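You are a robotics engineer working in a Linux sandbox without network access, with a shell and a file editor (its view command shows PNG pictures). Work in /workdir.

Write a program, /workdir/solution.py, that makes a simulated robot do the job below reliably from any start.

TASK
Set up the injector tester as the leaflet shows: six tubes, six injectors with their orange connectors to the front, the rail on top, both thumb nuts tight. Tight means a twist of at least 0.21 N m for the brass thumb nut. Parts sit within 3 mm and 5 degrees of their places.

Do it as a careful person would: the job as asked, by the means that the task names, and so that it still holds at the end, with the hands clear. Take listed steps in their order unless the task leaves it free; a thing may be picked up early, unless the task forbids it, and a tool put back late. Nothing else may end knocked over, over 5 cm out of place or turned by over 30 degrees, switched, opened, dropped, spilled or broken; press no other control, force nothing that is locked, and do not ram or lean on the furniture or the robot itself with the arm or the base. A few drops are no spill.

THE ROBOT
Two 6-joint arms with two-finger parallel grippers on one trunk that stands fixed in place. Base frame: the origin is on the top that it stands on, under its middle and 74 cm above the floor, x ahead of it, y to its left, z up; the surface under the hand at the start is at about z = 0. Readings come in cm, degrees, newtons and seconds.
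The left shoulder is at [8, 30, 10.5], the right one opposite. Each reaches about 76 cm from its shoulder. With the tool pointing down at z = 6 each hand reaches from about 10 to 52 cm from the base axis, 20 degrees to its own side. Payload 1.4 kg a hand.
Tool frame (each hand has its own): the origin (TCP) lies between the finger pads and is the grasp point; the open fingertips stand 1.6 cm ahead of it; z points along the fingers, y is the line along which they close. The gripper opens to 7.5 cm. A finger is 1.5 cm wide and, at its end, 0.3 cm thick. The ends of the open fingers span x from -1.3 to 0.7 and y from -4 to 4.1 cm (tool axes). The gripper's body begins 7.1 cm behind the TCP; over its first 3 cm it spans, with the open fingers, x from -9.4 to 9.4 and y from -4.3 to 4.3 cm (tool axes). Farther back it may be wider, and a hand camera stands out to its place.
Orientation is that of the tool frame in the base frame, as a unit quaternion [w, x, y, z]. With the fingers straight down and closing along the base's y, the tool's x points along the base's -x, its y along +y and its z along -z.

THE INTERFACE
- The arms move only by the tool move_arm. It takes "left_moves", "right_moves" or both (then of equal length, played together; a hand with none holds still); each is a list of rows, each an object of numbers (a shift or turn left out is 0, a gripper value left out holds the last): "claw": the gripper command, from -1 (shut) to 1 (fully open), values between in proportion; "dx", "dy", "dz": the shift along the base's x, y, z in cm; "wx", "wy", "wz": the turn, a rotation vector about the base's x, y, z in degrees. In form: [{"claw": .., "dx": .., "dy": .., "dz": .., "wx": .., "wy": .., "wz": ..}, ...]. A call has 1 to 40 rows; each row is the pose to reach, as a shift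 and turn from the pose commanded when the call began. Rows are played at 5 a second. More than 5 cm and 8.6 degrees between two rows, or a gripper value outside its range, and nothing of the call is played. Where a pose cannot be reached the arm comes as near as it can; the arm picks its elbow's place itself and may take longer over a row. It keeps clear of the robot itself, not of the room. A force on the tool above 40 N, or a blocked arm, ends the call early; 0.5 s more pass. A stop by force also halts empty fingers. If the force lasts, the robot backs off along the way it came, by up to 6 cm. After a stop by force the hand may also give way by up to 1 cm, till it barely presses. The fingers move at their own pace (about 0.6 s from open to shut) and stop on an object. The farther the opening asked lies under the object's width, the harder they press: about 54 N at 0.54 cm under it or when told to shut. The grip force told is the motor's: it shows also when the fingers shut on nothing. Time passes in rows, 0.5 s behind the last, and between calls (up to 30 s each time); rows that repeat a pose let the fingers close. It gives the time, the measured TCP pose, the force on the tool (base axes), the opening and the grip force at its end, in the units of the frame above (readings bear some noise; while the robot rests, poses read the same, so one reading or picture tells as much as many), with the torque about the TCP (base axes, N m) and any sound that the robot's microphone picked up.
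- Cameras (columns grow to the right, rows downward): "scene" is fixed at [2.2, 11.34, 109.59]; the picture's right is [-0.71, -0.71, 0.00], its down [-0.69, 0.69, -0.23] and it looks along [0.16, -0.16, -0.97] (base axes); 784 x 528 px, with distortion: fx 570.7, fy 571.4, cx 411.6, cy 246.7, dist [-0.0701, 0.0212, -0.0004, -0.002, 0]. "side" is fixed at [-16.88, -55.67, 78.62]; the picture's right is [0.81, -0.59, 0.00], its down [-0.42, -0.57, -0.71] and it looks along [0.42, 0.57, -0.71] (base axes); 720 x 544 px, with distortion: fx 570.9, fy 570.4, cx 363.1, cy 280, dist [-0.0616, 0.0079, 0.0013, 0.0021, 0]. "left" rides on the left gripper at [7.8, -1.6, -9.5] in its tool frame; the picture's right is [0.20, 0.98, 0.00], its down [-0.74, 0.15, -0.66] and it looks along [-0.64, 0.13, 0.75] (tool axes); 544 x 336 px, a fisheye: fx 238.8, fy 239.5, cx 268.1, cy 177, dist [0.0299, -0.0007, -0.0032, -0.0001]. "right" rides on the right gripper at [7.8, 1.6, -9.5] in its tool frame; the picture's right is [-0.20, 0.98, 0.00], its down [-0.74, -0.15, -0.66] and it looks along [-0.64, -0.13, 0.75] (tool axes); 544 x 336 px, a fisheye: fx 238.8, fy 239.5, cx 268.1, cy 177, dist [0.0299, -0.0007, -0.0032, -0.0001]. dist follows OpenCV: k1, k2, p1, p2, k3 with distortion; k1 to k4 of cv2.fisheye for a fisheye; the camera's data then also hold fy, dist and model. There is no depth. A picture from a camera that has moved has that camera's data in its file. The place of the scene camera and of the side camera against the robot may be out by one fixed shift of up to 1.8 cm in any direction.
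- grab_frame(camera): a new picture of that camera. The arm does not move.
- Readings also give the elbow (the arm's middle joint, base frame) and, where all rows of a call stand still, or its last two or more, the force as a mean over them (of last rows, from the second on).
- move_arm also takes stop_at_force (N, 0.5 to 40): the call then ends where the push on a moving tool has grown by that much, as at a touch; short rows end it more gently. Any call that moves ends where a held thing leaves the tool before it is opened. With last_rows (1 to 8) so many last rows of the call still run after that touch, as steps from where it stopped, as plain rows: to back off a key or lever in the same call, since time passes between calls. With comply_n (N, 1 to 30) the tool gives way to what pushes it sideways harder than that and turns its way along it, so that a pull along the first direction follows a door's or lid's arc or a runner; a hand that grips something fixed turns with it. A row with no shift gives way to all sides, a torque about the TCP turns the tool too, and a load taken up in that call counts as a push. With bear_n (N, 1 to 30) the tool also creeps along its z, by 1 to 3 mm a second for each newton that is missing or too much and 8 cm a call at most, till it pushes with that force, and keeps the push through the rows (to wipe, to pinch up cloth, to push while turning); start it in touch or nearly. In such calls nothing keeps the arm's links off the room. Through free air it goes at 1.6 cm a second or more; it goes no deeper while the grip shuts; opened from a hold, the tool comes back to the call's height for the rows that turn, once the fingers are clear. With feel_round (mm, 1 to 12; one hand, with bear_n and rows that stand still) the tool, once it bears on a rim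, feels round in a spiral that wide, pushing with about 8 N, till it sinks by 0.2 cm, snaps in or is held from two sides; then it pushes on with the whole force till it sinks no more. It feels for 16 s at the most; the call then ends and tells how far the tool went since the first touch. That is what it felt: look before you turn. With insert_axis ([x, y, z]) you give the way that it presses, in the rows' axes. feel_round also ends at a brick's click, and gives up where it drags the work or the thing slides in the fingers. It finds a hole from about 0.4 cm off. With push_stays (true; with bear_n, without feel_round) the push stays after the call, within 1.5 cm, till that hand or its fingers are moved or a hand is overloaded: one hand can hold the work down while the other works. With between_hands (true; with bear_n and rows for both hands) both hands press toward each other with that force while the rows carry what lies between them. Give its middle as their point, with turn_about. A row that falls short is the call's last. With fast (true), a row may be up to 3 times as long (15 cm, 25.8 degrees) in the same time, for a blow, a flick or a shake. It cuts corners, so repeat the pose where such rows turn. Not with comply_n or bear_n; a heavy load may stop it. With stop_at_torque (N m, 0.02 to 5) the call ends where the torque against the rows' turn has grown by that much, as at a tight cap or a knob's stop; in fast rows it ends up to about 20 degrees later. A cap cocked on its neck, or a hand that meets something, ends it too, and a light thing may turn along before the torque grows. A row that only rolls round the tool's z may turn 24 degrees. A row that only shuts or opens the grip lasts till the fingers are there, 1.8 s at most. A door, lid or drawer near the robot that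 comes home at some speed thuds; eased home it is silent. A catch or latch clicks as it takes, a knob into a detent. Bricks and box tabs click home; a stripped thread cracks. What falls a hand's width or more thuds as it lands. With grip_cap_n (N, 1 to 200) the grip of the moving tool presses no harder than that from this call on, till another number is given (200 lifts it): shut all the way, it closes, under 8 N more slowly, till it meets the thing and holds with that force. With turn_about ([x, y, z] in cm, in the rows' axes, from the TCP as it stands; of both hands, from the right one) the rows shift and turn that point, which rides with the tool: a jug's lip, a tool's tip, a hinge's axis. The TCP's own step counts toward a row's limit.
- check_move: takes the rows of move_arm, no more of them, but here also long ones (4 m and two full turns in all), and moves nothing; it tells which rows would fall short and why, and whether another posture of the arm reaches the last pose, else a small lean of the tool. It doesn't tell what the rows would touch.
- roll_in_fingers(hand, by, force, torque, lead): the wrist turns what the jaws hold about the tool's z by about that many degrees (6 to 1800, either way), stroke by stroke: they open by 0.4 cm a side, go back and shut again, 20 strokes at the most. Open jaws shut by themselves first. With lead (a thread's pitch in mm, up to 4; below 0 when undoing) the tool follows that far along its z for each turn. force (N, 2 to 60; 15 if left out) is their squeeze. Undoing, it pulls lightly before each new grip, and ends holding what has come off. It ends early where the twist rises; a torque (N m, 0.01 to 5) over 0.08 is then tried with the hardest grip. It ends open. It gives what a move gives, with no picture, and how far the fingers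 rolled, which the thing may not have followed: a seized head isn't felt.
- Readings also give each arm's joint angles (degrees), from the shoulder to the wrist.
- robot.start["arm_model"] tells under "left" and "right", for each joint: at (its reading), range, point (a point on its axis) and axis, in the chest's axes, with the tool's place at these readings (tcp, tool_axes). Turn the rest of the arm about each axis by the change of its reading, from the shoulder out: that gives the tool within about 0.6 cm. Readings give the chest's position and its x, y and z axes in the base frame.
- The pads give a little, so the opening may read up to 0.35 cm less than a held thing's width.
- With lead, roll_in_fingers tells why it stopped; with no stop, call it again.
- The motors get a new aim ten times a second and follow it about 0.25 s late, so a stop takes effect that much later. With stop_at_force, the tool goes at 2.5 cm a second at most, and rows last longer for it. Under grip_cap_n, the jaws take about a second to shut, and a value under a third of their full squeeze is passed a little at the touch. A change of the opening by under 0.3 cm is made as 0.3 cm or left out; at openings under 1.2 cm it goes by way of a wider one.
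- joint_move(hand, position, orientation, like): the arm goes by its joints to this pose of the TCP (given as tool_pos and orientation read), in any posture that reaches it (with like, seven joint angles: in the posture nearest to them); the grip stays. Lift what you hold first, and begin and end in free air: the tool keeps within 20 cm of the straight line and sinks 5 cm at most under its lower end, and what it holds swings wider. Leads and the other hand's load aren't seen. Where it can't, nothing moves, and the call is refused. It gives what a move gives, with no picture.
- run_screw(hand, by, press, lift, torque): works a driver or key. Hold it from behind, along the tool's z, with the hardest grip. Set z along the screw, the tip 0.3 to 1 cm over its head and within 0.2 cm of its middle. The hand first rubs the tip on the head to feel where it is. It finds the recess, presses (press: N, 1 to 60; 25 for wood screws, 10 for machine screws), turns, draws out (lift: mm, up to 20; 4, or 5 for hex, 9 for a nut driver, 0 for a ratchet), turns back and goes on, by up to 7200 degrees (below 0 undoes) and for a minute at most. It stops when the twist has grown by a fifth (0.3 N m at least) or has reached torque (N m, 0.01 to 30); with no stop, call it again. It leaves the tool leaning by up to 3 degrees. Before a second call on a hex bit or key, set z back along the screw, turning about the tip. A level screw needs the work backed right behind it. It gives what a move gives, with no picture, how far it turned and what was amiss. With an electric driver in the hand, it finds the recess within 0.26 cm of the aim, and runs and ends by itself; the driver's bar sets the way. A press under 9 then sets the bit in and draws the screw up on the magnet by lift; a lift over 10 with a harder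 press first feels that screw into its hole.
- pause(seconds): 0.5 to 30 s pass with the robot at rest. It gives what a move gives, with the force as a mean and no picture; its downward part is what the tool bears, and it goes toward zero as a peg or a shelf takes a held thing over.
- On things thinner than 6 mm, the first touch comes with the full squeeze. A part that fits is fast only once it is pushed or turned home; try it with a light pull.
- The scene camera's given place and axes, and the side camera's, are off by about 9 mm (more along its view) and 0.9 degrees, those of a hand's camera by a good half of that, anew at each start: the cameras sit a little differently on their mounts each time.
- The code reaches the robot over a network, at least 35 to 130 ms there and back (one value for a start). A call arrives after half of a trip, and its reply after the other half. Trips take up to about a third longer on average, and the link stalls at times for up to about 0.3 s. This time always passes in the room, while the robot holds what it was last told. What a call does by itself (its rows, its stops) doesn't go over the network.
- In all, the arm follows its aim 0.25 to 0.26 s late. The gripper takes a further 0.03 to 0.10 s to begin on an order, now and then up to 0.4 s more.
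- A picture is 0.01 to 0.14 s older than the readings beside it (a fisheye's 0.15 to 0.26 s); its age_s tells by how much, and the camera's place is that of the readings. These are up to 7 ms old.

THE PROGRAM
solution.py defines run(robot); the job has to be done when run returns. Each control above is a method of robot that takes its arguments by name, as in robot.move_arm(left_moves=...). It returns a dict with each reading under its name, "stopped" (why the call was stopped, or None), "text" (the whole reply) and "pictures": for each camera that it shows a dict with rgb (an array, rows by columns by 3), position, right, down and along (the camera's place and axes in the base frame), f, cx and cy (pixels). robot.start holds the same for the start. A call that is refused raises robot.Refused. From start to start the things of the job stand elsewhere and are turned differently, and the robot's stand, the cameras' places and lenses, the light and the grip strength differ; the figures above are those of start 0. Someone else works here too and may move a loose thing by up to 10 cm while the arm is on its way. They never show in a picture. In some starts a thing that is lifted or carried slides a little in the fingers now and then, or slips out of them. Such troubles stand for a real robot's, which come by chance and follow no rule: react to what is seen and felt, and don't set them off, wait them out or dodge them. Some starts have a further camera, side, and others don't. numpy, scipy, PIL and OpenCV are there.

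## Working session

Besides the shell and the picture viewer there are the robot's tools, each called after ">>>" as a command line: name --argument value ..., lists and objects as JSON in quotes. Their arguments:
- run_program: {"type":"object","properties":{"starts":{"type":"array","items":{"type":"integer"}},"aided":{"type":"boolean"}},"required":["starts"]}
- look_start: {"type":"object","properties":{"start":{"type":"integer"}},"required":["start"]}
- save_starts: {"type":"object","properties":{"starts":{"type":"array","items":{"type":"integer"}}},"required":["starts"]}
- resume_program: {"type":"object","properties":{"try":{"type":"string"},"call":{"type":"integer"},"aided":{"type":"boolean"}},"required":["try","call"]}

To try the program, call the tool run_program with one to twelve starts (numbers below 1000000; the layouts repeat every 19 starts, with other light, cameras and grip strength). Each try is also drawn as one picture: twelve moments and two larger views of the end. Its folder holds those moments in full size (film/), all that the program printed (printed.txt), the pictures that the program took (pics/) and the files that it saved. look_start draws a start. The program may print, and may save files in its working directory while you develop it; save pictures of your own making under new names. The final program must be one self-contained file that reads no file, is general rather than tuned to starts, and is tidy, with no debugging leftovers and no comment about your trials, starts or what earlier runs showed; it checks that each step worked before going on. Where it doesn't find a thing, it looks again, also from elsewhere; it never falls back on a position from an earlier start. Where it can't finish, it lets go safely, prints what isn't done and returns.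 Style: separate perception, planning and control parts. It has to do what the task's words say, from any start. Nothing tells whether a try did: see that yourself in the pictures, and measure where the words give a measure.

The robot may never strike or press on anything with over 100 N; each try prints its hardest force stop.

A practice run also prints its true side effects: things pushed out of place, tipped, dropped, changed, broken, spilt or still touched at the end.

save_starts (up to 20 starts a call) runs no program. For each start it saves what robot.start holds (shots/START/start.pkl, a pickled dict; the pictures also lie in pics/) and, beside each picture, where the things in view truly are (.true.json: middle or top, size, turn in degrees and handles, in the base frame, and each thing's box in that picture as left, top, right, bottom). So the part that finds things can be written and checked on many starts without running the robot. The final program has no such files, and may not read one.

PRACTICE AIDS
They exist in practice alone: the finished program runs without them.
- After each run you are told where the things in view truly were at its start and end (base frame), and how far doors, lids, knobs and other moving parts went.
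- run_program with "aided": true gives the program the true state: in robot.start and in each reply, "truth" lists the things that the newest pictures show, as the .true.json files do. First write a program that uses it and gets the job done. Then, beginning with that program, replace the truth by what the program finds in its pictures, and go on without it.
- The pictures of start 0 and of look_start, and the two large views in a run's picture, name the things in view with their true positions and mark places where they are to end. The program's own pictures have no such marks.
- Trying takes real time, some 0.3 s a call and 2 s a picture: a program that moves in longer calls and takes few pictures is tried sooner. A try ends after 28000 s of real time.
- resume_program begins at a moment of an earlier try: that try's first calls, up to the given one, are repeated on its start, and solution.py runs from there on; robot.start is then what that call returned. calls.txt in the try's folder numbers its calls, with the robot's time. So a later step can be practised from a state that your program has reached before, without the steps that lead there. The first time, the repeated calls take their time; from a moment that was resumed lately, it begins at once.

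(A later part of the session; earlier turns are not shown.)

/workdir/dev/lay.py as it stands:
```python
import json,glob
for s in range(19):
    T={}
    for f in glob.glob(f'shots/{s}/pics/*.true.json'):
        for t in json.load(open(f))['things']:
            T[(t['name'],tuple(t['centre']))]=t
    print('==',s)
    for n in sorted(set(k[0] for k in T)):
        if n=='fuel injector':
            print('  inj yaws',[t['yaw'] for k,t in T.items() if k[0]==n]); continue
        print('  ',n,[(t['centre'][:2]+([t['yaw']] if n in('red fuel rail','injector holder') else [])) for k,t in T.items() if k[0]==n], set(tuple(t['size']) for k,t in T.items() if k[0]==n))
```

```bash
cd /workdir/dev/src; cat 00_head.py 10_kin.py 20_solid.py 25_models.py 26_things.py
```

```text
"""Sets up the injector tester: six tubes, six injectors, the rail and two thumb nuts.

The file has four parts:
  geometry    rigid poses, the arms' kinematics and the shapes of the things
  perception  finding things in pictures, and calibrating the arms against the stand
  planning    choice of arm, grasp and free paths
  control     moving the arms, and the steps of the job with their checks

Lengths are in cm, forces in N, and angles in radians unless a name says otherwise.
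A pose is a 4 x 4 matrix; a twist is a shift and a rotation vector in a pose's own axes.
"""
import functools
import itertools

import cv2
import numpy as np
from scipy.optimize import least_squares
from scipy.spatial.transform import Rotation

DEG = np.pi / 180
HANDS = ("left", "right")
SIDE = {"left": 1, "right": -1}
UP = np.array([0.0, 0.0, 1.0])


# ======================================================================================
# Geometry: poses
# ======================================================================================

def rot_x(a):
    c, s = np.cos(a), np.sin(a)
    return np.array([[1, 0, 0], [0, c, -s], [0, s, c]])


def rot_y(a):
    c, s = np.cos(a), np.sin(a)
    return np.array([[c, 0, s], [0, 1, 0], [-s, 0, c]])


def rot_z(a):
    c, s = np.cos(a), np.sin(a)
    return np.array([[c, -s, 0], [s, c, 0], [0, 0, 1]])


def make_pose(position=(0, 0, 0), rotation=None):
    pose = np.eye(4)
    pose[:3, 3] = position
    if rotation is not None:
        pose[:3, :3] = rotation
    return pose


def inverse(pose):
    back = pose[:3, :3].T
    return make_pose(-back @ pose[:3, 3], back)


def transform(pose, points):
    return np.asarray(points, float) @ pose[:3, :3].T + pose[:3, 3]


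def shifted(pose, shift):
    return make_pose(pose[:3, 3] + shift, pose[:3, :3])


def from_twist(twist):
    return make_pose(twist[:3], cv2.Rodrigues(np.array(twist[3:], float))[0])


def twist_between(start, end):
    step = inverse(start) @ end
    return np.r_[step[:3, 3], Rotation.from_matrix(step[:3, :3]).as_rotvec()]


def adjoint(pose):
    """Turns a twist in a pose's own axes into the same motion in the axes that the pose is given in."""
    turn = pose[:3, :3]
    return np.block([[turn, np.cross(pose[:3, 3], turn.T).T], [np.zeros((3, 3)), turn]])


def unit(vectors):
    return vectors / (np.linalg.norm(vectors, axis=-1, keepdims=True) + 1e-12)


def wrap(angle):
    return (angle + np.pi) % (2 * np.pi) - np.pi


def yaw_of(pose):
    return np.arctan2(pose[1, 0] - pose[0, 1], pose[0, 0] + pose[1, 1])


def tilt_of(pose):
    return np.arccos(np.clip(pose[2, 2], -1, 1))


def spread(shift, turn_deg):
    """Covariance of a twist from standard deviations (one for all axes, or one for each)."""
    return np.diag(np.r_[np.ones(3) * shift, np.ones(3) * turn_deg * DEG] ** 2 + 1e-10)


# ======================================================================================
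# Geometry: kinematics
# ======================================================================================

JOINT_RANGE = DEG * np.array([[-148, 173], [-88, 118], [2, 175], [-88, 88], [2, 178], [-118, 118]])
SHOULDER_OUT = 2.0
UPPER_ARM = 26.4
FOREARM = np.array([24.5, 0.0, 6.0])
WRIST_DROP = 7.4
WRIST_TO_TCP = np.array([4.4, 0.0, 16.63])
TOOL_DOWN = np.diag([-1.0, 1.0, -1.0])


def arm_base(hand):
    return np.array([6.0, 30.0 * SIDE[hand], 10.5])


def arm_chain(hand, joints):
    """Points on the six joint axes, the axes, and the tool's pose."""
    side = SIDE[hand]
    turn = rot_z(-side * joints[0])
    across = turn[:, 1]
    shoulder = arm_base(hand) + SHOULDER_OUT * turn[:, 0]
    turn = turn @ rot_y(joints[1])
    elbow = shoulder + UPPER_ARM * turn[:, 2]
    turn = turn @ rot_y(joints[2] - np.pi / 2)
    knuckle = elbow + turn @ FOREARM
    turn = turn @ rot_y(joints[3] - np.pi / 2)
    wrist = knuckle - WRIST_DROP * turn[:, 2]
    swing = side * turn[:, 0]
    turn = turn @ rot_x(side * (joints[4] - np.pi / 2)) @ rot_z(side * joints[5])
    points = np.array([arm_base(hand), shoulder, elbow, knuckle, wrist, wrist])
    axes = np.array([-side * UP, across, across, across, swing, side * turn[:, 2]])
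    turn = turn @ TOOL_DOWN
    return points, axes, make_pose(wrist + turn @ WRIST_TO_TCP, turn)


def solve_joints(hand, tool):
    """Joint angles of the ideal arm for a tool pose, or None if it is out of reach."""
    side = SIDE[hand]
    wrist = transform(tool, -WRIST_TO_TCP) - arm_base(hand)
    heading = np.arctan2(wrist[1], wrist[0])
    m = rot_z(-heading) @ tool[:3, :3] @ TOOL_DOWN
    swing = np.arcsin(np.clip(-m[1, 2], -1, 1))
    pitch = np.arctan2(m[0, 2], m[2, 2])
    roll = np.arctan2(m[1, 0], m[1, 1])
    out = np.hypot(wrist[0], wrist[1]) - SHOULDER_OUT + WRIST_DROP * np.sin(pitch)
    up = wrist[2] + WRIST_DROP * np.cos(pitch)
    span, fore = np.hypot(out, up), np.hypot(FOREARM[0], FOREARM[2])
    if not 5 < span < UPPER_ARM + fore:
        return None
    lift = np.arctan2(out, up) - np.arccos((UPPER_ARM**2 + span**2 - fore**2) / (2 * UPPER_ARM * span))
    bend = (np.arccos((span**2 - UPPER_ARM**2 - fore**2) / (2 * UPPER_ARM * fore))
            + np.arctan2(FOREARM[2], FOREARM[0]))
    return np.array([-side * heading, lift, bend, pitch - lift - bend + np.pi,
                     np.pi / 2 + side * swing, side * roll])


def camera_mount(hand):
    """Design pose of a hand's camera in its tool frame."""
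    side = SIDE[hand]
    along = unit(np.array([-0.643, 0.133 * side, 0.7545]))
    right = unit(np.array([0.202 * side, 0.979, 0.0]))
    down = unit(np.cross(along, right))
    return make_pose([7.785, -1.614 * side, -9.505], np.c_[np.cross(down, along), down, along])


# ======================================================================================
# Geometry: shapes
# ======================================================================================

class Solid:
    """A convex solid lofted between two polygons. With a paint, its outline can be sought."""

    def __init__(self, lower, upper, paint=None, step=0.3):
        lower, upper = np.array(lower, float), np.array(upper, float)
        self.corners = np.vstack([lower, upper])
        self.centre = self.corners.mean(0)
        self.radius = np.linalg.norm(self.corners - self.centre, axis=1).max()
        self.paint = paint
        n = len(lower)
        lower_next, upper_next = np.roll(lower, -1, 0), np.roll(upper, -1, 0)
        normals = unit(np.vstack([np.cross(upper_next - lower, upper - lower_next),
                                  np.cross(lower, lower_next).sum(0),
                                  np.cross(upper, upper_next).sum(0)]))
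        middles = np.vstack([(lower + upper + lower_next + upper_next) / 4, lower.mean(0), upper.mean(0)])
        self.normals = normals * np.sign(np.sum(normals * (middles - self.centre), 1))[:, None]
        self.offsets = np.sum(self.normals * middles, 1)
        points, tangents, faces = [], [], []
        for i in range(n):
            for a, b, other in ((lower[i], lower_next[i], n), (upper[i], upper_next[i], n + 1),
                                (lower[i], upper[i], (i - 1) % n)):
                count = max(1, round(np.linalg.norm(b - a) / step))
                points += [a + (b - a) * (k + 0.5) / count for k in range(count)]
                tangents += [unit(b - a)] * count
                faces += [(i, other)] * count
        self.points, self.tangents, self.faces = np.array(points), np.array(tangents), np.array(faces)

    def outline(self, eye):
        """Points of the silhouette seen from eye, its directions, and directions that lead outside."""
        facing = (self.normals @ eye > self.offsets)[self.faces]
        rim = facing[:, 0] != facing[:, 1]
        points, tangents = self.points[rim], self.tangents[rim]
        outward = unit(np.cross(tangents, points - eye))
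        return points, tangents, outward * np.sign(np.sum(outward * (points - self.centre), 1))[:, None]

    def hides(self, eye, points, margin):
        """Which points the solid, grown by margin, hides from eye."""
        rays = points - eye
        along = np.clip(rays @ (self.centre - eye) / np.sum(rays * rays, 1), 0, 1)
        hidden = np.linalg.norm(eye + along[:, None] * rays - self.centre, axis=1) < self.radius + margin
        if hidden.any():
            room = self.offsets + margin - self.normals @ eye
            rate = rays[hidden] @ self.normals.T + 1e-12
            cut = room / rate
            hidden[hidden] = np.where(rate < 0, cut, 0).max(1) < np.where(rate > 0, cut, 1).min(1, initial=1)
        return hidden

    def distance(self, points):
        """About how far points lie outside the solid."""
        return (points @ self.normals.T - self.offsets).max(1)


class Ring:
    """The rim of a hole in a face that looks along +z; its far side shows lower by depth."""

    def __init__(self, centre, radius, paint, depth=0.0, count=24):
        angles = np.arange(count) * 2 * np.pi / count
        self.outward = np.c_[np.cos(angles), np.sin(angles), np.zeros(count)]
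        self.points = centre + radius * self.outward
        self.points = np.vstack([self.points, self.points - depth * UP])
        self.outward = np.vstack([self.outward, self.outward])
        self.paint = paint

    def outline(self, eye):
        to_eye = unit(eye - self.points)
        near = np.sum(to_eye * self.outward, 1) > 0
        seen = (to_eye[:, 2] > 0.2) & (near == (np.arange(len(near)) < len(near) // 2))
        return self.points[seen], np.cross(UP, self.outward[seen]), self.outward[seen]


def rectangle(x0, x1, y0, y1, z):
    return np.array([[x0, y0, z], [x1, y0, z], [x1, y1, z], [x0, y1, z]], float)


def block(half_x, half_y, z0, z1, paint=None, step=0.5):
    return Solid(rectangle(-half_x, half_x, -half_y, half_y, z0),
                 rectangle(-half_x, half_x, -half_y, half_y, z1), paint, step)


def drum(radius, z0, z1, paint=None, y=0.0, top_radius=None, sides=24, step=0.25):
    angles = np.arange(sides) * 2 * np.pi / sides
    circle = 1.004 * np.c_[np.cos(angles), np.sin(angles), np.zeros(sides)]
    return Solid(radius * circle + [0, y, z0], (top_radius or radius) * circle + [0, y, z1], paint, step)


class Body:
    """A shape (a list of solids and rings) at a pose, with the covariance of that pose."""

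    def __init__(self, shape, pose, cov=None):
        self.shape, self.pose, self.cov = shape, pose, cov

    @property
    def position(self):
        return self.pose[:3, 3]

    @property
    def solids(self):
        return [piece for piece in self.shape if isinstance(piece, Solid)]

    def distance(self, points):
        local = transform(inverse(self.pose), points)
        return np.min([solid.distance(local) for solid in self.solids], axis=0)


FINGER_SECTIONS = np.array([
    [[-0.52, 0.01, 1.58], [0.59, 0.01, 1.59], [0.63, 0.28, 1.60], [-0.45, 0.28, 1.60]],
    [[-2.44, 0.05, -0.63], [0.71, 0.04, -0.83], [0.67, 0.75, -1.17], [-2.80, 0.71, -1.00]],
    [[-6.53, 0.35, -5.17], [0.55, 0.33, -5.25], [0.65, 2.53, -5.38], [-6.50, 2.54, -5.20]]])


@functools.lru_cache(maxsize=None)
def gripper_shape(hand, width):
    """The fingers at an opening, their slide and the gripper's body, in the tool frame."""
    side, half, shape = SIDE[hand], width / 2, []
    for way, root in ((side, -6.87), (-side, -6.15)):
        sections = np.array([*FINGER_SECTIONS, FINGER_SECTIONS[2] * [1, 1, 0] + [0, 0, root]])
        sections = (sections + [0, half, 0]) * [1, way, 1]
        shape += [Solid(a, b, "black", 0.2) for a, b in zip(sections, sections[1:])]
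    slide = [rectangle(-1, 0.75, side * (half - 3.54), side * (half + 1), z) for z in (-6.39, -7.2)]
    housing = [rectangle(-9.4, 0.75, -max(half + 2, 4.6), max(half + 2, 4.6), z) for z in (-6.8, -11)]
    return shape + [Solid(*slide, "black"), Solid(*housing)]


# The stand's frame lies under its middle on the bench; x points to its back, y along it to the left.
HOLE_Y = 4.6 * (2.5 - np.arange(6))
STUD_Y = (15.2, -15.2)
FLOOR_Z = 1.95
PLATE_Z = 6.65
STUD_TOP = 20.43

STAND = [block(4.97, 19.48, 0, 0.36, "slate"), block(3.88, 16.94, 0.36, FLOOR_Z, "blue"),
         block(2.66, 17.01, 2.55, 2.6, "steel"), block(2.74, 17.02, PLATE_Z - 0.03, PLATE_Z, "steel"),
         *[drum(0.38, PLATE_Z, STUD_TOP, "any", y, sides=12, step=0.4) for y in STUD_Y],
         *[Ring([0, y, z], 1.57, "any", 0.2) for y in HOLE_Y for z in (2.6, PLATE_Z)]]
```

```bash
cd /workdir/dev/src; cat 30_picture.py 40_fit.py 50_calib.py 55_survey.py
```

```text
# ======================================================================================
# Perception: pictures
# ======================================================================================

WOOD = np.array([0.72, 0.61, 0.47], np.float32)


def ramp(value, zero, one):
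    return np.clip((value - zero) / (one - zero), 0, 1)


def likeness(colours, paint):
    """How much colours (balanced on the bench's wood) look like a paint, from 0 to 1."""
    r, g, b = colours[..., 0], colours[..., 1], colours[..., 2]
    light = (r + g + b) / 3
    warm = (r - b) / (r + b + 0.04)
    ruddy = (r - g) / (r + g + 0.04)
    if paint == "black":
        return ramp(light, 0.45, 0.27) * ramp(warm, 0.42, 0.25)
    if paint == "slate":
        return ramp(warm, 0.16, 0.05)
    if paint == "blue":
        return ramp(warm, -0.07, -0.2)
    if paint == "steel":
        return ramp(np.abs(warm - 0.03), 0.15, 0.08) * ramp(light, 0.22, 0.35)
    if paint == "white":
        return ramp(np.abs(warm - 0.02), 0.16, 0.08) * ramp(light, 0.35, 0.55)
    if paint == "red":
        return ramp(ruddy, 0.2, 0.42)
    if paint == "orange":
        return ramp(ruddy, 0.13, 0.22) * ramp(ruddy, 0.58, 0.46) * ramp(warm, 0.3, 0.48)
    if paint == "brass":
        return ramp((g - b) / (g + b + 0.04), 0.2, 0.38) * ramp(ruddy, 0.36, 0.26)
    raise ValueError(paint)


class Picture:
    """One camera picture with its lens model."""

    def __init__(self, data):
        axes = np.array([data["right"], data["down"], data["along"]], float).T
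        self.pose = make_pose(data["position"], Rotation.from_matrix(axes).as_matrix())
        self.focal = np.array([data["f"], data.get("fy", data["f"])], float)
        self.middle = np.array([data["cx"], data["cy"]], float)
        self.dist = np.array(data.get("dist", np.zeros(5)), float)
        self.fisheye = data.get("model") == "fisheye"
        self.raw = cv2.GaussianBlur(np.asarray(data["rgb"], np.float32) / 255, (0, 0), 0.6)
        self.colours = self.raw

    def project(self, points):
        """Pixels of points that are given in the camera's frame."""
        k = self.dist
        if self.fisheye:
            r = np.hypot(points[..., 0], points[..., 1]) + 1e-9
            t = np.arctan2(r, points[..., 2])
            s = np.minimum(t * t, 2.0)
            flat = points[..., :2] * (t * (1 + s * (k[0] + s * (k[1] + s * (k[2] + s * k[3])))) / r)[..., None]
        else:
            depth = np.maximum(points[..., 2], 1e-3)
            x, y = points[..., 0] / depth, points[..., 1] / depth
            s = x * x + y * y
            scale = 1 + s * (k[0] + s * (k[1] + s * k[4]))
            flat = np.stack([x * scale + 2 * k[2] * x * y + k[3] * (s + 2 * x * x),
                             y * scale + k[2] * (s + 2 * y * y) + 2 * k[3] * x * y], -1)
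        return flat * self.focal + self.middle

    def pixels(self, points):
        """Pixels of points that are given in the base frame."""
        return self.project(transform(inverse(self.pose), points))

    def shows(self, pixels, border=4):
        rows, columns = self.raw.shape[:2]
        inside = np.all((pixels > border) & (pixels < np.array([columns, rows]) - 1 - border), -1)
        if self.fisheye:
            inside &= np.linalg.norm(pixels - [columns / 2, rows / 2], axis=-1) < columns / 2 - 6 - border
        return inside

    def sample(self, pixels, image=None):
        """Colours at a two-dimensional array of pixels."""
        pixels = pixels.astype(np.float32)
        return cv2.remap(self.colours if image is None else image, pixels[..., 0], pixels[..., 1],
                         cv2.INTER_LINEAR, borderMode=cv2.BORDER_REPLICATE)

    def balance(self, middle_y, fallback=None):
        """Scale the colours so that the bench has the colour WOOD. Returns the gains."""
        x, y = np.meshgrid(np.arange(8, 58, 1.0), middle_y + np.arange(-48, 48, 1.0))
        pixels = self.pixels(np.stack([x, y, 0 * x], -1))
        seen = self.sample(pixels, self.raw)[self.shows(pixels)]
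        r, g, b = seen.T
        wood = seen[(r > 1.15 * b) & (r < 2.1 * b) & (r < 1.4 * g) & (g > 1.08 * b) & (g > 0.27)]
        gains = WOOD / np.median(wood, 0) if len(wood) > 150 else fallback
        if gains is not None:
            self.colours = self.raw * np.float32(gains)
        return gains


# ======================================================================================
# Perception: fitting shapes to their outlines in a picture
# ======================================================================================

class Outline:
    """The visible outline of some bodies in a picture, and how it moves with a frame that carries them."""

    def __init__(self, picture, bodies, screens, frame):
        eye = picture.pose[:3, 3]
        chunks, paints, owners = [np.zeros((0, 9))], [], []
        for index, body in enumerate(bodies):
            local_eye = transform(inverse(body.pose), eye)
            for piece in body.shape:
                if piece.paint is None:
                    continue
                points, tangents, outward = piece.outline(local_eye)
                keep = np.ones(len(points), bool)
                before = points + (0.06 if isinstance(piece, Solid) else 1.0) * unit(local_eye - points)
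                beyond = local_eye + 3 * (points + 0.05 * outward - local_eye)
                for solid in body.solids:
                    if solid is not piece and keep.any():
                        tested = beyond if solid.paint == piece.paint else before
                        keep[keep] = ~solid.hides(local_eye, tested[keep], -0.01)
                turn = body.pose[:3, :3].T
                chunks.append(np.c_[transform(body.pose, points), tangents @ turn, outward @ turn][keep])
                paints += [piece.paint] * keep.sum()
                owners += [index] * keep.sum()
        table, paints, owners = np.vstack(chunks), np.array(paints, str), np.array(owners, int)
        keep = picture.shows(picture.pixels(table[:, :3]))
        for index, body in enumerate(list(bodies) + list(screens)):
            back = inverse(body.pose)
            tested = np.flatnonzero(keep & (owners != index))
            local_eye, local = transform(back, eye), transform(back, table[tested, :3])
            local += 0.3 * unit(local_eye - local)
            for solid in body.solids:
                keep[tested[solid.hides(local_eye, local, 0.1)]] = False
        points, tangents, outward = table[keep, :3], table[keep, 3:6], table[keep, 6:]
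        self.picture, self.paints, self.owners, self.points = picture, paints[keep], owners[keep], points
        self.pixels = picture.pixels(points)
        slopes = np.stack([picture.pixels(points + 1e-3 * axis) - self.pixels for axis in np.eye(3)], -1) / 1e-3
        normals = unit(np.einsum("nij,nj->ni", slopes, tangents))[:, ::-1] * [1, -1]
        self.normals = normals * np.sign(np.einsum("ni,nij,nj->n", normals, slopes, outward))[:, None]
        slopes = slopes @ frame[:3, :3]
        levers = transform(inverse(frame), points)
        self.motion = np.concatenate([slopes, np.cross(levers[:, None, :], slopes)], -1)

    def __len__(self):
        return len(self.pixels)

    def _contrast(self, inner, outer):
        """How well colours just inside and outside the outline (a row for each point) suit its paints."""
        score = ramp(np.linalg.norm(inner - outer, axis=-1), 0.02, 0.2)
        for paint in set(self.paints):
            rows = self.paints == paint
            if paint == "any":
                score[rows] *= 0.5
            elif paint == "shade":
                score[rows] = ramp(inner[rows].sum(-1) / (outer[rows].sum(-1) + 0.02), 0.95, 0.6)
            else:
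                score[rows] = np.sqrt(score[rows]) * np.maximum(
                    likeness(inner[rows], paint) - likeness(outer[rows], paint), 0)
        return score

    def scores(self, twists, depth):
        """Mean contrast of the outline when the frame moves by each of the twists."""
        pixels = self.pixels[:, None] + (self.motion @ twists.T).transpose(0, 2, 1)
        across = depth * self.normals[:, None]
        return self._contrast(self.picture.sample(pixels - across), self.picture.sample(pixels + across)).mean(0)

    def edges(self, reach):
        """For each point: how many pixels outward the edge lies, and how clear it is."""
        steps = np.arange(-reach - 2.5, reach + 2.6, 0.5)
        lines = self.pixels[:, None] + steps[:, None] * self.normals[:, None]
        along = self.normals[:, None, ::-1] * [1, -1]
        colours = sum(self.picture.sample(lines + k * along) for k in (-1, 0, 1)) / 3
        slope = np.linalg.norm(colours[:, 5:-3] - colours[:, 3:-5], axis=-1)
        before, peak, after = slope[:, :-2], slope[:, 1:-1], slope[:, 2:]
        clear = self._contrast(colours[:, 1:-9], colours[:, 9:-1]) * ((peak >= before) & (peak > after))
        steps = steps[5:-5]
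        best = np.arange(len(self)), np.argmax(clear * np.sqrt(peak) * np.exp(-(steps / reach) ** 2), 1)
        fine = 0.25 * (after[best] - before[best]) / (2 * peak[best] - before[best] - after[best] + 1e-9)
        return steps[best[1]] + np.clip(fine, -0.5, 0.5), clear[best]

    def search(self, cov, rounds=4, count=700):
        """The twist within cov that lays the outline best on the picture."""
        random = np.random.default_rng(0)
        mean, root, precision = np.zeros(6), 1.3 * np.linalg.cholesky(cov), np.linalg.inv(cov)
        for _ in range(rounds):
            twists = mean + random.normal(size=(count, 6)) @ root.T
            twists[0] = mean
            blur = np.median(np.linalg.norm(self.motion @ root, axis=(1, 2)))
            scores = self.scores(twists, np.clip(0.3 * blur, 2, 5))
            scores *= np.exp(-0.01 * np.sum(twists @ precision * twists, 1))
            best = twists[np.argsort(-scores)[:count // 25]]
            mean = best[0]
            root = np.linalg.cholesky(np.cov(best.T) + 0.03 * root @ root.T)
        return mean


class Match:
    """The result of a fit: the frame's pose, what the picture told about it, and the share of outline found."""

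    def __init__(self, pose, information, quality, count):
        self.pose, self.information, self.quality, self.count = pose, information, quality, count


EDGE_NOISE = 1.5


def fit_outline(picture, bodies, screens, frame, cov, search=True):
    """Move a frame, and the bodies with it, within cov until their outlines lie on the picture's edges."""
    precision = np.linalg.inv(cov)
    twist = np.zeros(6)

    def outline_at(twist):
        moved = frame @ from_twist(twist)
        carry = moved @ inverse(frame)
        return Outline(picture, [Body(b.shape, carry @ b.pose) for b in bodies], screens, moved)

    outline = outline_at(twist)
    if search and len(outline) >= 8:
        twist = outline.search(cov)
    for reach in (5, 3, 2):
        outline = outline_at(twist)
        if len(outline) < 8:
            return Match(frame, np.zeros((6, 6)), 0.0, len(outline))
        offsets, clear = outline.edges(reach)
        rates = np.einsum("ni,nij->nj", outline.normals, outline.motion)
        step = np.zeros(6)
        for width in reach * np.array([0.8, 0.5, 0.35, 0.35]):
            weights = clear / (1 + ((offsets - rates @ step) / width) ** 2) / EDGE_NOISE**2
            information = rates.T * weights @ rates
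            step = np.linalg.solve(information + precision, rates.T @ (weights * offsets) - precision @ twist)
        twist = twist_between(np.eye(4), from_twist(twist) @ from_twist(step))
    quality = np.mean((np.abs(offsets - rates @ step) < 1.2) & (clear > 0.15))
    return Match(frame @ from_twist(twist), information, quality, len(outline))


# ======================================================================================
# Perception: calibration of the arms against the stand
# ======================================================================================

def gravity_torques(points, axes, tool):
    """About how hard the arm's own weight turns each joint, in N m."""
    centres = np.vstack([(points[1:4] + points[2:5]) / 2, transform(tool, [[-4.4, 0, -14], [-4, 0, -8.5]])])
    weights = -0.0981 * np.array([1.3, 1.0, 0.5, 0.4, 0.7])
    levers = centres[None] - points[:, None]
    moments = (levers[..., 1] * axes[:, None, 0] - levers[..., 0] * axes[:, None, 1]) * weights
    return np.triu(moments, -1).sum(1)


class Calibration:
    """Where the stand is, and where each tool truly is for given joint readings.

    The unknowns are the stand's x, y and yaw and, for each arm, the joints' offsets, their
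    sag under load and a small twist of the tool. Every sighting of the stand refines them.
    """

    SAG = DEG * np.array([0, 0.06, 0.3, 0.3, 0.7, 0])
    TOOL_NOISE = spread(0.08, 0.2)

    def __init__(self, stand):
        arm_mean = np.r_[np.zeros(6), self.SAG, np.zeros(6)]
        arm_spread = np.r_[DEG * np.array([1.5, 1.5, 2, 3, 2, 3]), 0.3 * self.SAG + 1e-6,
                           0.12, 0.12, 0.12, 0.25 * DEG, 0.25 * DEG, 1e-6]
        self.prior = np.r_[stand[:2, 3], yaw_of(stand), arm_mean, arm_mean]
        self.precision = np.diag(np.r_[2, 2, 2 * DEG, arm_spread, arm_spread] ** -2.0)
        self.values, self.cov = self.prior.copy(), np.linalg.inv(self.precision)
        self.sightings = []

    @property
    def stand(self):
        return make_pose([self.values[0], self.values[1], 0], rot_z(self.values[2]))

    @staticmethod
    def _columns(hand):
        first = 3 + 18 * HANDS.index(hand)
        return slice(first, first + 18)

    def _chain(self, hand, joints, torques=None):
        offsets, sag, twist = self.values[self._columns(hand)].reshape(3, 6)
        if torques is None:
            torques = gravity_torques(*arm_chain(hand, joints))
        points, axes, tool = arm_chain(hand, joints + offsets + sag * torques)
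        return points, axes, tool @ from_twist(twist)

    def tool(self, hand, joints):
        """The tool's true pose at these joint readings."""
        return self._chain(hand, joints)[2]

    def joints(self, hand, tool):
        """The joint readings at which the tool truly has this pose, or None."""
        offsets, sag, twist = self.values[self._columns(hand)].reshape(3, 6)
        true = solve_joints(hand, tool @ inverse(from_twist(twist)))
        if true is None:
            return None
        return true - offsets - sag * gravity_torques(*arm_chain(hand, true - offsets))

    def _linearised(self, hand, joints, torques):
        """The tool's pose in the stand's frame, and its twist for each unknown."""
        points, axes, tool = self._chain(hand, joints, torques)
        by_joint = np.c_[np.cross(axes, tool[:3, 3] - points) @ tool[:3, :3], axes @ tool[:3, :3]].T
        rates = np.zeros((6, len(self.values)))
        rates[:, :3] = -adjoint(inverse(tool) @ self.stand)[:, [0, 1, 5]]
        rates[:, self._columns(hand)] = np.c_[by_joint, by_joint * torques, np.eye(6)]
        return inverse(self.stand) @ tool, rates

    def uncertainty(self, hand, joints):
        """Covariance of the tool's twist against the stand."""
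        rates = self._linearised(hand, joints, gravity_torques(*arm_chain(hand, joints)))[1]
        return rates @ self.cov @ rates.T + self.TOOL_NOISE

    def add(self, hand, joints, tool_in_stand, information):
        """Take in where a picture showed the tool in the stand's frame."""
        weight = np.linalg.inv(np.linalg.inv(information + 1e-3 * np.eye(6)) + self.TOOL_NOISE)
        self.sightings.append((hand, joints, gravity_torques(*arm_chain(hand, joints)), tool_in_stand, weight))
        for robust in (False, True, True):
            normal, pull = self.precision.copy(), self.precision @ (self.prior - self.values)
            for hand, joints, torques, seen, weight in self.sightings:
                expected, rates = self._linearised(hand, joints, torques)
                miss = twist_between(expected, seen)
                weight = weight / (1 + robust * (miss @ weight @ miss) / 15)
                normal += rates.T @ weight @ rates
                pull += rates.T @ weight @ miss
            self.cov = np.linalg.inv(normal)
            self.values = self.values + self.cov @ pull


# ======================================================================================
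# Perception: searching the whole bench
# ======================================================================================

class TopView:
    """A picture redrawn as seen from straight above, true to scale at one height."""

    CELL = 0.25
    CORNER = np.array([0.0, -90.0])
    SIZE = (320, 720)

    def __init__(self, picture, height):
        self.places = self.CORNER + self.CELL * np.moveaxis(np.indices(self.SIZE), 0, -1)
        pixels = picture.pixels(np.dstack([self.places, np.full(self.SIZE, float(height))]))
        self.colours = np.where(picture.shows(pixels, 0)[..., None], picture.sample(pixels), WOOD)

    def paint(self, paint):
        return likeness(self.colours, paint).astype(np.float32)

    def mean(self, image, inside, radius):
        """Mean of the image over a figure around each cell; inside(x, y) draws the figure."""
        half = int(radius / self.CELL)
        figure = inside(*(self.CELL * (np.indices((2 * half + 1,) * 2) - half))).astype(np.float32)
        return cv2.filter2D(image, -1, figure / figure.sum())

    def ring_mean(self, image, inner, outer):
        return self.mean(image, lambda x, y: (np.hypot(x, y) >= inner) & (np.hypot(x, y) <= outer), outer)

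    def box_mean(self, image, yaw, half_x, half_y, band=None):
        """Mean over a turned rectangle or, with band, over a frame that wide around it."""
        def inside(x, y):
            c, s = np.cos(yaw), np.sin(yaw)
            beyond = np.maximum(np.abs(c * x + s * y) - half_x, np.abs(c * y - s * x) - half_y)
            return beyond <= 0 if band is None else (beyond > 0) & (beyond <= band)
        return self.mean(image, inside, np.hypot(half_x, half_y) + 1.5 * (band or 0))

    def peaks(self, score, least, apart, most):
        """Places and scores of the highest peaks."""
        score, found = score.copy(), []
        while len(found) < most and score.max() > least:
            cell = np.unravel_index(score.argmax(), score.shape)
            found.append((self.places[cell], score[cell]))
            score[np.linalg.norm(self.places - self.places[cell], axis=-1) < apart] = least
        return found

    def best_poses(self, score_at, yaws, least, most):
        """The poses on the bench at which score_at(yaw) peaks, best first."""
        found = [(score, make_pose([*place, 0], rot_z(yaw)))
                 for yaw in yaws for place, score in self.peaks(score_at(yaw), least, 10, 1)]
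        return [pose for _, pose in sorted(found, key=lambda item: -item[0])[:most]]


def on_bench(shift, turn_deg):
    """Covariance of a thing that stands on the bench."""
    return spread(np.array([shift, shift, 0.03]), np.array([0.05, 0.05, turn_deg]))


def fit_body(picture, shape, pose, cov, screens=(), search=True):
    return fit_outline(picture, [Body(shape, pose)], screens, pose, cov, search)


def best_match(picture, shape, guesses, cov, least, screens=()):
    """The best fit of a shape from several guesses of its pose, or None."""
    matches = [fit_body(picture, shape, pose, cov, screens) for pose in guesses]
    return max((m for m in matches if m.quality >= least), key=lambda m: m.quality, default=None)


def find_stand(picture):
    view = TopView(picture, 1.0)
    slate, blue = view.paint("slate"), view.paint("blue")

    def score(yaw):
        edge = view.box_mean(slate, yaw, 5, 19.5) - view.box_mean(slate, yaw, 5.5, 20, 1.5)
        return edge + np.minimum(3 * view.box_mean(blue, yaw, 4, 17), 0.15)

    guesses = view.best_poses(score, DEG * np.arange(-45, 46, 3), 0.45, 3)
    return best_match(picture, STAND, guesses, spread(np.array([0.6, 0.6, 1.5]), np.array([1, 1, 2])), 0.45)
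```

```bash
cd /workdir; cat dev/util.py dev/geo.py dev/base.py dev/p3.py; python3 dev/lay.py
```

```text
from S import *
import pickle,json,glob,time
np.set_printoptions(suppress=True,linewidth=170,precision=3)
def joints(r,h): return np.array(r[h+'_joint angles'])[[0,1,3,4,5,6]]*DEG
def toolpose(r,h):
    o=r[h+'_orientation']; return make_pose(r[h+'_tool_pos'],Rotation.from_quat(o[1:]+o[:1]).as_matrix())
def draw(pic,outs,sc=3,edges=True,gamma=1.0):
    a=(255*np.clip(pic.raw,0,1)**gamma).astype(np.uint8)[:,:,::-1]
    a=cv2.resize(a,None,fx=sc,fy=sc,interpolation=cv2.INTER_CUBIC)
    for o in outs:
        if not len(o): continue
        off,cl=o.edges(2)
        for p,f,c in zip(o.pixels,off,cl):
            good=abs(f)<1.2 and c>0.15
            cv2.circle(a,tuple(int(v) for v in ((p+.5)*sc-.5)*16),16 if sc>1.5 else 8,(0,255,0) if good else (255,0,255),-1,cv2.LINE_AA,4)
    return a[::-1,::-1].copy() if pic.fisheye else a
def mont(ims,cols,out):
    H=max(i.shape[0] for i in ims);W=max(i.shape[1] for i in ims)
    ims=[cv2.copyMakeBorder(i,0,H-i.shape[0],0,W-i.shape[1],0) for i in ims]
    while len(ims)%cols: ims.append(ims[0]*0)
    cv2.imwrite(out,np.vstack([np.hstack(ims[i:i+cols]) for i in range(0,len(ims),cols)]))
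from util import *
from scipy.spatial import cKDTree
def allpts(shape): return np.vstack([p.points for p in shape])
def refine(build,g,obs,prior,reach=2,free=None,g0=None):
    """obs: list of dict(pic,pose,cov,screens,args,pose0); one GN step on g and the poses (Schur)."""
    keys=free or list(g);n=len(keys);H=np.diag([1/prior.get(k,prior['*'])**2 for k in keys]);b=-H@np.array([g[k]-(g0 or g)[k] for k in keys]);st=[];rs=[];cache={}
    for o in obs:
        a=o.get('args',())
        if a not in cache:
            sh=build(g,*a);P=allpts(sh);D=[]
            for k in keys:
                for e in (1e-6,-1e-6):
                    Q=allpts(build({**g,k:g[k]+e},*a))
                    if Q.shape==P.shape and abs(Q-P).max()<1e-3: D.append((Q-P)/e);break
                else: D.append(P*0)
            cache[a]=sh,cKDTree(P),np.stack(D,-1)
        sh,tree,D=cache[a]
        ol=Outline(o['pic'],[Body(sh,o['pose'])],o['screens'],o['pose'])
        if len(ol)<8: st.append(None);continue
        off,cl=ol.edges(reach);idx=tree.query(transform(inverse(o['pose']),ol.points))[1]
        Jp=np.einsum('ni,nij->nj',ol.normals,ol.motion);Jg=np.einsum('ni,nik->nk',Jp[:,:3],D[idx]);w=cl/(1+(off/reach/.35)**2)/EDGE_NOISE**2
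        Pr=np.linalg.inv(o['cov']);A=np.linalg.inv(Jp.T*w@Jp+Pr);B=Jp.T*w@Jg;c=Jp.T@(w*off)-Pr@twist_between(o['pose0'],o['pose'])
        H+=Jg.T*w@Jg-B.T@A@B;b+=Jg.T@(w*off)-B.T@A@c;st.append((A,B,c));rs+=list(off[cl>.15])
    d=np.linalg.solve(H,b)
    for o,s in zip(obs,st):
        if s: o['pose']=o['pose']@from_twist(s[0]@(s[2]-s[1]@d))
    print('med',round(np.median(np.abs(rs)),3),len(rs),end='; ',flush=True)
    return {**g,**{k:g[k]+v for k,v in zip(keys,d)}}
def show(g): print({k:round(float(v),3) for k,v in g.items()})
import pickle, time
LOG=[]
def quat2R(q): return Rot.from_quat([q[1],q[2],q[3],q[0]]).as_matrix()
class Arm:
    def __init__(s,robot,h):
        s.robot=robot; s.h=h; s.r=robot.start
        s.cp,s.cR=s.pose()
    def pose(s): return np.array(s.r[s.h+'_tool_pos'],float),quat2R(s.r[s.h+'_orientation'])
    def q(s): return np.array(s.r[s.h+'_joint angles'])[[0,1,3,4,5,6]]
    def move(s,p,R=None,claw=None,step=3.0,astep=7,hold=0,tag='',**kw):
        R=s.cR if R is None else R
        d=np.array(p,float)-s.cp; w=np.degrees(Rot.from_matrix(R@s.cR.T).as_rotvec())
        n=int(min(40-hold,max(1,np.ceil(max(np.linalg.norm(d)/step,np.linalg.norm(w)/astep)))))
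        rows=[]
        for k in list(range(1,n+1))+[n]*hold:
            row=dict(zip(('dx','dy','dz','wx','wy','wz'),map(float,np.r_[d,w]*k/n)))
            if claw is not None: row['claw']=claw
            rows.append(row)
        t=time.time()
        s.r=s.robot.move_arm(**{s.h+'_moves':rows},**kw)
        s.cp,s.cR=np.array(p,float),R
        P,Q=s.pose()
        LOG.append(dict(kind='move',h=s.h,cp=s.cp,cR=s.cR,r=s.r,tag=tag))
        print(tag,s.h,'cmd',np.round(s.cp,2),'err',np.round(P-s.cp,2),np.round(np.degrees(Rot.from_matrix(Q@R.T).as_rotvec()),1),'F',s.r[s.h+'_wrist_force'],'w',s.r[s.h+'_gripper_width'],s.r['stopped'] or '', 'pics',list(s.r.get('pictures',{})),'rt %.1f'%(time.time()-t))
        return s.r
    def grab(s,cam=None,tag=''):
        t=time.time()
        r=s.robot.grab_frame(camera=cam or s.h)
        LOG.append(dict(kind='grab',h=s.h,cam=cam or s.h,r=r,last=s.r,tag=tag,rt=time.time()-t))
        return r
def save():
    pickle.dump(LOG,open('log.pkl','wb'))
def run(robot):
    L=Arm(robot,'left')
    def pz(t):
        L.r=robot.pause(seconds=t);print('  pause',np.round(L.pose()[0]-L.cp,2),L.r['left_wrist_force'],L.r['left_wrist_torque'])
    L.move([40,30,28],ori(0,32)); L.move([20,5,28],ori(-50,32)); L.move([20,5,14],ori(-50,10))
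    for _ in range(4): pz(.5)
    for ax in range(3):
        for d in [.05]*5+[-.05]*5:
            L.move(L.cp+d*np.eye(3)[ax])
        pz(1)
    L.move([20,5,3.5]);pz(1)
    for k in range(14):
        L.move(L.cp-[0,0,.25])
        if abs(L.r['left_wrist_force'][2])>22: break
    for _ in range(3): pz(1)
    L.move([20,5,4]);pz(1)
    r=L.move([20,5,0],stop_at_force=5,step=.2);print(r['text'][:400]);pz(1)
    L.cp=L.pose()[0];L.move(L.cp+[0,0,3]);pz(1)
== 0
   brass thumb nut [[46.9, 28.0], [49.8, -22.9]] {(2.8, 2.8, 1.9)}
  inj yaws [-70.0, -70.0, -70.0, -70.0, -70.0, -70.0]
   injector holder [[24.6, -33.7, -70.0]] {(15.0, 11.5, 2.2)}
   measuring tube [[25.7, 26.5], [18.5, 27.0], [22.3, 40.7], [32.1, 26.5], [33.2, 33.7], [40.5, 34.3]] {(3.0, 3.0, 10.0)}
   red fuel rail [[46.9, 0.4, -108.0]] {(33.6, 2.6, 4.1)}
== 1
   brass thumb nut [[48.0, 25.8], [40.9, -21.4]] {(2.8, 2.8, 1.9)}
  inj yaws [-83.0, -83.0, -83.0, -83.0, -83.0, -83.0]
   injector holder [[31.0, -29.7, -83.0]] {(15.0, 11.5, 2.2)}
   measuring tube [[20.3, 22.6], [27.7, 33.5], [15.8, 34.4], [40.2, 27.4], [46.0, 34.2], [34.4, 47.6]] {(3.0, 3.0, 10.0)}
   red fuel rail [[45.9, 5.5, -85.0]] {(33.6, 2.6, 4.1)}
== 2
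   brass thumb nut [[45.2, 14.5], [46.0, -28.0]] {(2.8, 2.8, 1.9)}
  inj yaws [-102.0, -102.0, -102.0, -102.0, -102.0, -102.0]
   injector holder [[31.8, -36.6, -102.0]] {(15.0, 11.5, 2.2)}
   measuring tube [[17.1, 20.0], [27.0, 24.4], [25.7, 34.5], [33.5, 19.8], [46.3, 20.5], [42.5, 31.3]] {(3.0, 3.0, 10.0)}
   red fuel rail [[46.8, -6.1, -104.0]] {(33.6, 2.6, 4.1)}
== 3
   brass thumb nut [[47.9, 28.9], [33.2, -19.5]] {(2.8, 2.8, 1.9)}
  inj yaws [-75.0, -75.0, -75.0, -75.0, -75.0, -75.0]
   injector holder [[20.0, -20.0, -75.0]] {(15.0, 11.5, 2.2)}
   measuring tube [[24.3, 28.7], [28.6, 35.4], [17.0, 42.8], [40.8, 34.3], [49.0, 34.3], [38.7, 41.6]] {(3.0, 3.0, 10.0)}
   red fuel rail [[44.1, 8.9, -105.0]] {(33.6, 2.6, 4.1)}
== 4
   brass thumb nut [[50.2, 18.8], [46.9, -24.7]] {(2.8, 2.8, 1.9)}
  inj yaws [-82.0, -82.0, -82.0, -82.0, -82.0, -82.0]
   injector holder [[28.0, -34.7, -82.0]] {(15.0, 11.5, 2.2)}
   measuring tube [[17.6, 17.1], [20.0, 27.1], [27.5, 26.3], [43.6, 20.2], [34.4, 28.3], [25.5, 20.6]] {(3.0, 3.0, 10.0)}
   red fuel rail [[47.0, -3.7, 105.0]] {(33.6, 2.6, 4.1)}
== 5
   brass thumb nut [[51.5, 25.6], [38.5, -30.4]] {(2.8, 2.8, 1.9)}
  inj yaws [-55.0, -55.0, -55.0, -55.0, -55.0, -55.0]
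   injector holder [[24.1, -37.9, -55.0]] {(15.0, 11.5, 2.2)}
   measuring tube [[17.7, 21.0], [23.0, 14.9], [15.3, 30.8], [42.1, 21.1], [26.4, 21.7], [35.6, 25.8]] {(3.0, 3.0, 10.0)}
   red fuel rail [[44.8, 0.6, -97.0]] {(33.6, 2.6, 4.1)}
== 6
   brass thumb nut [[47.2, 29.9], [40.5, -20.9]] {(2.8, 2.8, 1.9)}
  inj yaws [-88.0, -88.0, -88.0, -88.0, -88.0, -88.0]
   injector holder [[28.1, -26.9, -88.0]] {(15.0, 11.5, 2.2)}
   measuring tube [[24.1, 28.8], [21.6, 34.0], [28.9, 46.6], [40.0, 30.4], [47.5, 38.3], [34.1, 36.6]] {(3.0, 3.0, 10.0)}
   red fuel rail [[44.7, 9.0, -98.0]] {(33.6, 2.6, 4.1)}
== 7
   brass thumb nut [[41.5, 36.2], [42.4, -24.8]] {(2.8, 2.8, 1.9)}
  inj yaws [-121.0, -121.0, -121.0, -121.0, -121.0, -121.0]
   injector holder [[26.4, -28.3, -121.0]] {(15.0, 11.5, 2.2)}
   measuring tube [[20.7, 20.0], [20.6, 25.9], [21.5, 35.3], [27.5, 32.0], [30.4, 39.2], [23.3, 44.6]] {(3.0, 3.0, 10.0)}
   red fuel rail [[45.8, 11.5, -89.0]] {(33.6, 2.6, 4.1)}
== 8
   brass thumb nut [[42.1, 23.2], [46.3, -28.2]] {(2.8, 2.8, 1.9)}
  inj yaws [-99.0, -99.0, -99.0, -99.0, -99.0, -99.0]
   injector holder [[25.0, -35.5, -99.0]] {(15.0, 11.5, 2.2)}
   measuring tube [[19.8, 17.1], [26.1, 22.0], [24.3, 30.7], [33.0, 19.7], [32.6, 26.2], [46.3, 34.1]] {(3.0, 3.0, 10.0)}
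   red fuel rail [[43.9, -3.6, 99.0]] {(33.6, 2.6, 4.1)}
== 9
   brass thumb nut [[42.2, 51.4], [40.2, -2.5]] {(2.8, 2.8, 1.9)}
  inj yaws [-93.0, -93.0, -93.0, -93.0, -93.0, -93.0]
   injector holder [[23.2, -10.1, -93.0]] {(15.0, 11.5, 2.2)}
   measuring tube [[23.6, 47.7], [17.3, 57.4], [25.4, 57.7], [33.1, 49.9], [42.9, 56.5], [37.1, 65.2]] {(3.0, 3.0, 10.0)}
   red fuel rail [[46.8, 20.9, -108.0]] {(33.6, 2.6, 4.1)}
== 10
   brass thumb nut [[57.3, 19.7], [50.1, -30.8]] {(2.8, 2.8, 1.9)}
  inj yaws [-76.0, -76.0, -76.0, -76.0, -76.0, -76.0]
   injector holder [[27.5, -40.0, -76.0]] {(15.0, 11.5, 2.2)}
   measuring tube [[20.9, 16.3], [25.8, 25.0], [28.1, 31.9], [31.8, 20.2], [47.7, 25.7], [34.0, 33.7]] {(3.0, 3.0, 10.0)}
   red fuel rail [[48.7, 2.5, -101.0]] {(33.6, 2.6, 4.1)}
== 11
   brass thumb nut [[47.1, 21.8], [33.3, -30.4]] {(2.8, 2.8, 1.9)}
  inj yaws [-86.0, -86.0, -86.0, -86.0, -86.0, -86.0]
   injector holder [[21.8, -38.5, -86.0]] {(15.0, 11.5, 2.2)}
   measuring tube [[39.6, 15.1], [21.0, 15.6], [26.9, 26.8], [45.2, 15.2], [37.0, 22.0], [25.7, 38.1]] {(3.0, 3.0, 10.0)}
   red fuel rail [[46.4, -8.0, 71.0]] {(33.6, 2.6, 4.1)}
== 12
   brass thumb nut [[55.5, 17.3], [49.0, -9.7]] {(2.8, 2.8, 1.9)}
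  inj yaws [-55.0, -55.0, -55.0, -55.0, -55.0, -55.0]
   injector holder [[31.0, -28.9, -55.0]] {(15.0, 11.5, 2.2)}
   measuring tube [[22.8, 33.6], [41.2, 31.2], [30.8, 32.9], [36.2, 29.5], [47.5, 32.1], [26.8, 47.5]] {(3.0, 3.0, 10.0)}
   red fuel rail [[42.7, 3.4, -95.0]] {(33.6, 2.6, 4.1)}
== 13
   brass thumb nut [[38.4, 14.9], [36.6, -28.8]] {(2.8, 2.8, 1.9)}
  inj yaws [-91.0, -91.0, -91.0, -91.0, -91.0, -91.0]
   injector holder [[22.9, -37.2, -91.0]] {(15.0, 11.5, 2.2)}
   measuring tube [[12.4, 9.7], [15.0, 26.0], [31.2, 33.5], [31.8, 12.1], [24.3, 24.9], [22.9, 31.5]] {(3.0, 3.0, 10.0)}
   red fuel rail [[35.1, -8.2, 80.0]] {(33.6, 2.6, 4.1)}
== 14
   brass thumb nut [[51.8, 2.7], [43.9, -52.7]] {(2.8, 2.8, 1.9)}
  inj yaws [-106.0, -106.0, -106.0, -106.0, -106.0, -106.0]
   leaflet [[62.6, -28.9]] {(42.0, 19.3, 26.5)}
   measuring tube [[21.8, -1.3], [29.1, 2.1], [26.6, 14.4], [43.6, 2.5], [37.7, 3.1], [35.2, 15.8]] {(3.0, 3.0, 10.0)}
   red fuel rail [[43.4, -20.8, -99.0]] {(33.6, 2.6, 4.1)}
== 15
   brass thumb nut [[44.5, 35.5], [48.3, -19.4]] {(2.8, 2.8, 1.9)}
  inj yaws [-95.0, -95.0, -95.0, -95.0, -95.0, -95.0]
   injector holder [[31.6, -28.0, -95.0]] {(15.0, 11.5, 2.2)}
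   measuring tube [[42.3, 30.4], [21.5, 25.3], [24.6, 45.9], [28.1, 31.2], [37.6, 37.6], [38.7, 47.5]] {(3.0, 3.0, 10.0)}
   red fuel rail [[46.9, 7.0, 97.0]] {(33.6, 2.6, 4.1)}
== 16
   brass thumb nut [[41.2, 16.0], [39.5, -33.5]] {(2.8, 2.8, 1.9)}
  inj yaws [-112.0, -112.0, -112.0, -112.0, -112.0, -112.0]
   injector holder [[26.8, -33.5, -112.0]] {(15.0, 11.5, 2.2)}
   measuring tube [[17.3, 22.5], [28.5, 26.0], [20.0, 33.9], [42.1, 23.9], [35.1, 25.8], [33.7, 33.2]] {(3.0, 3.0, 10.0)}
   red fuel rail [[50.0, -5.8, -93.0]] {(33.6, 2.6, 4.1)}
== 17
   brass thumb nut [[47.2, 6.4], [47.3, -29.3]] {(2.8, 2.8, 1.9)}
  inj yaws [-75.0, -75.0, -75.0, -75.0, -75.0, -75.0]
   injector holder [[33.5, -40.4, -75.0]] {(15.0, 11.5, 2.2)}
   measuring tube [[22.0, 10.4], [22.9, 25.8], [16.4, 31.0], [28.3, 18.5], [33.2, 26.8], [49.6, 33.6]] {(3.0, 3.0, 10.0)}
   red fuel rail [[40.3, -4.7, -93.0]] {(33.6, 2.6, 4.1)}
== 18
   brass thumb nut [[43.6, 48.7], [39.6, 6.1]] {(2.8, 2.8, 1.9)}
  inj yaws [-114.0, -114.0, -114.0, -114.0, -114.0, -114.0]
   leaflet [[58.9, 18.2]] {(42.0, 19.3, 26.5)}
   measuring tube [[18.6, 53.1], [23.7, 61.6], [13.1, 58.8], [28.4, 55.2], [38.6, 56.6], [30.3, 72.6]] {(3.0, 3.0, 10.0)}
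   red fuel rail [[40.0, 28.3, -72.0]] {(33.6, 2.6, 4.1)}
```

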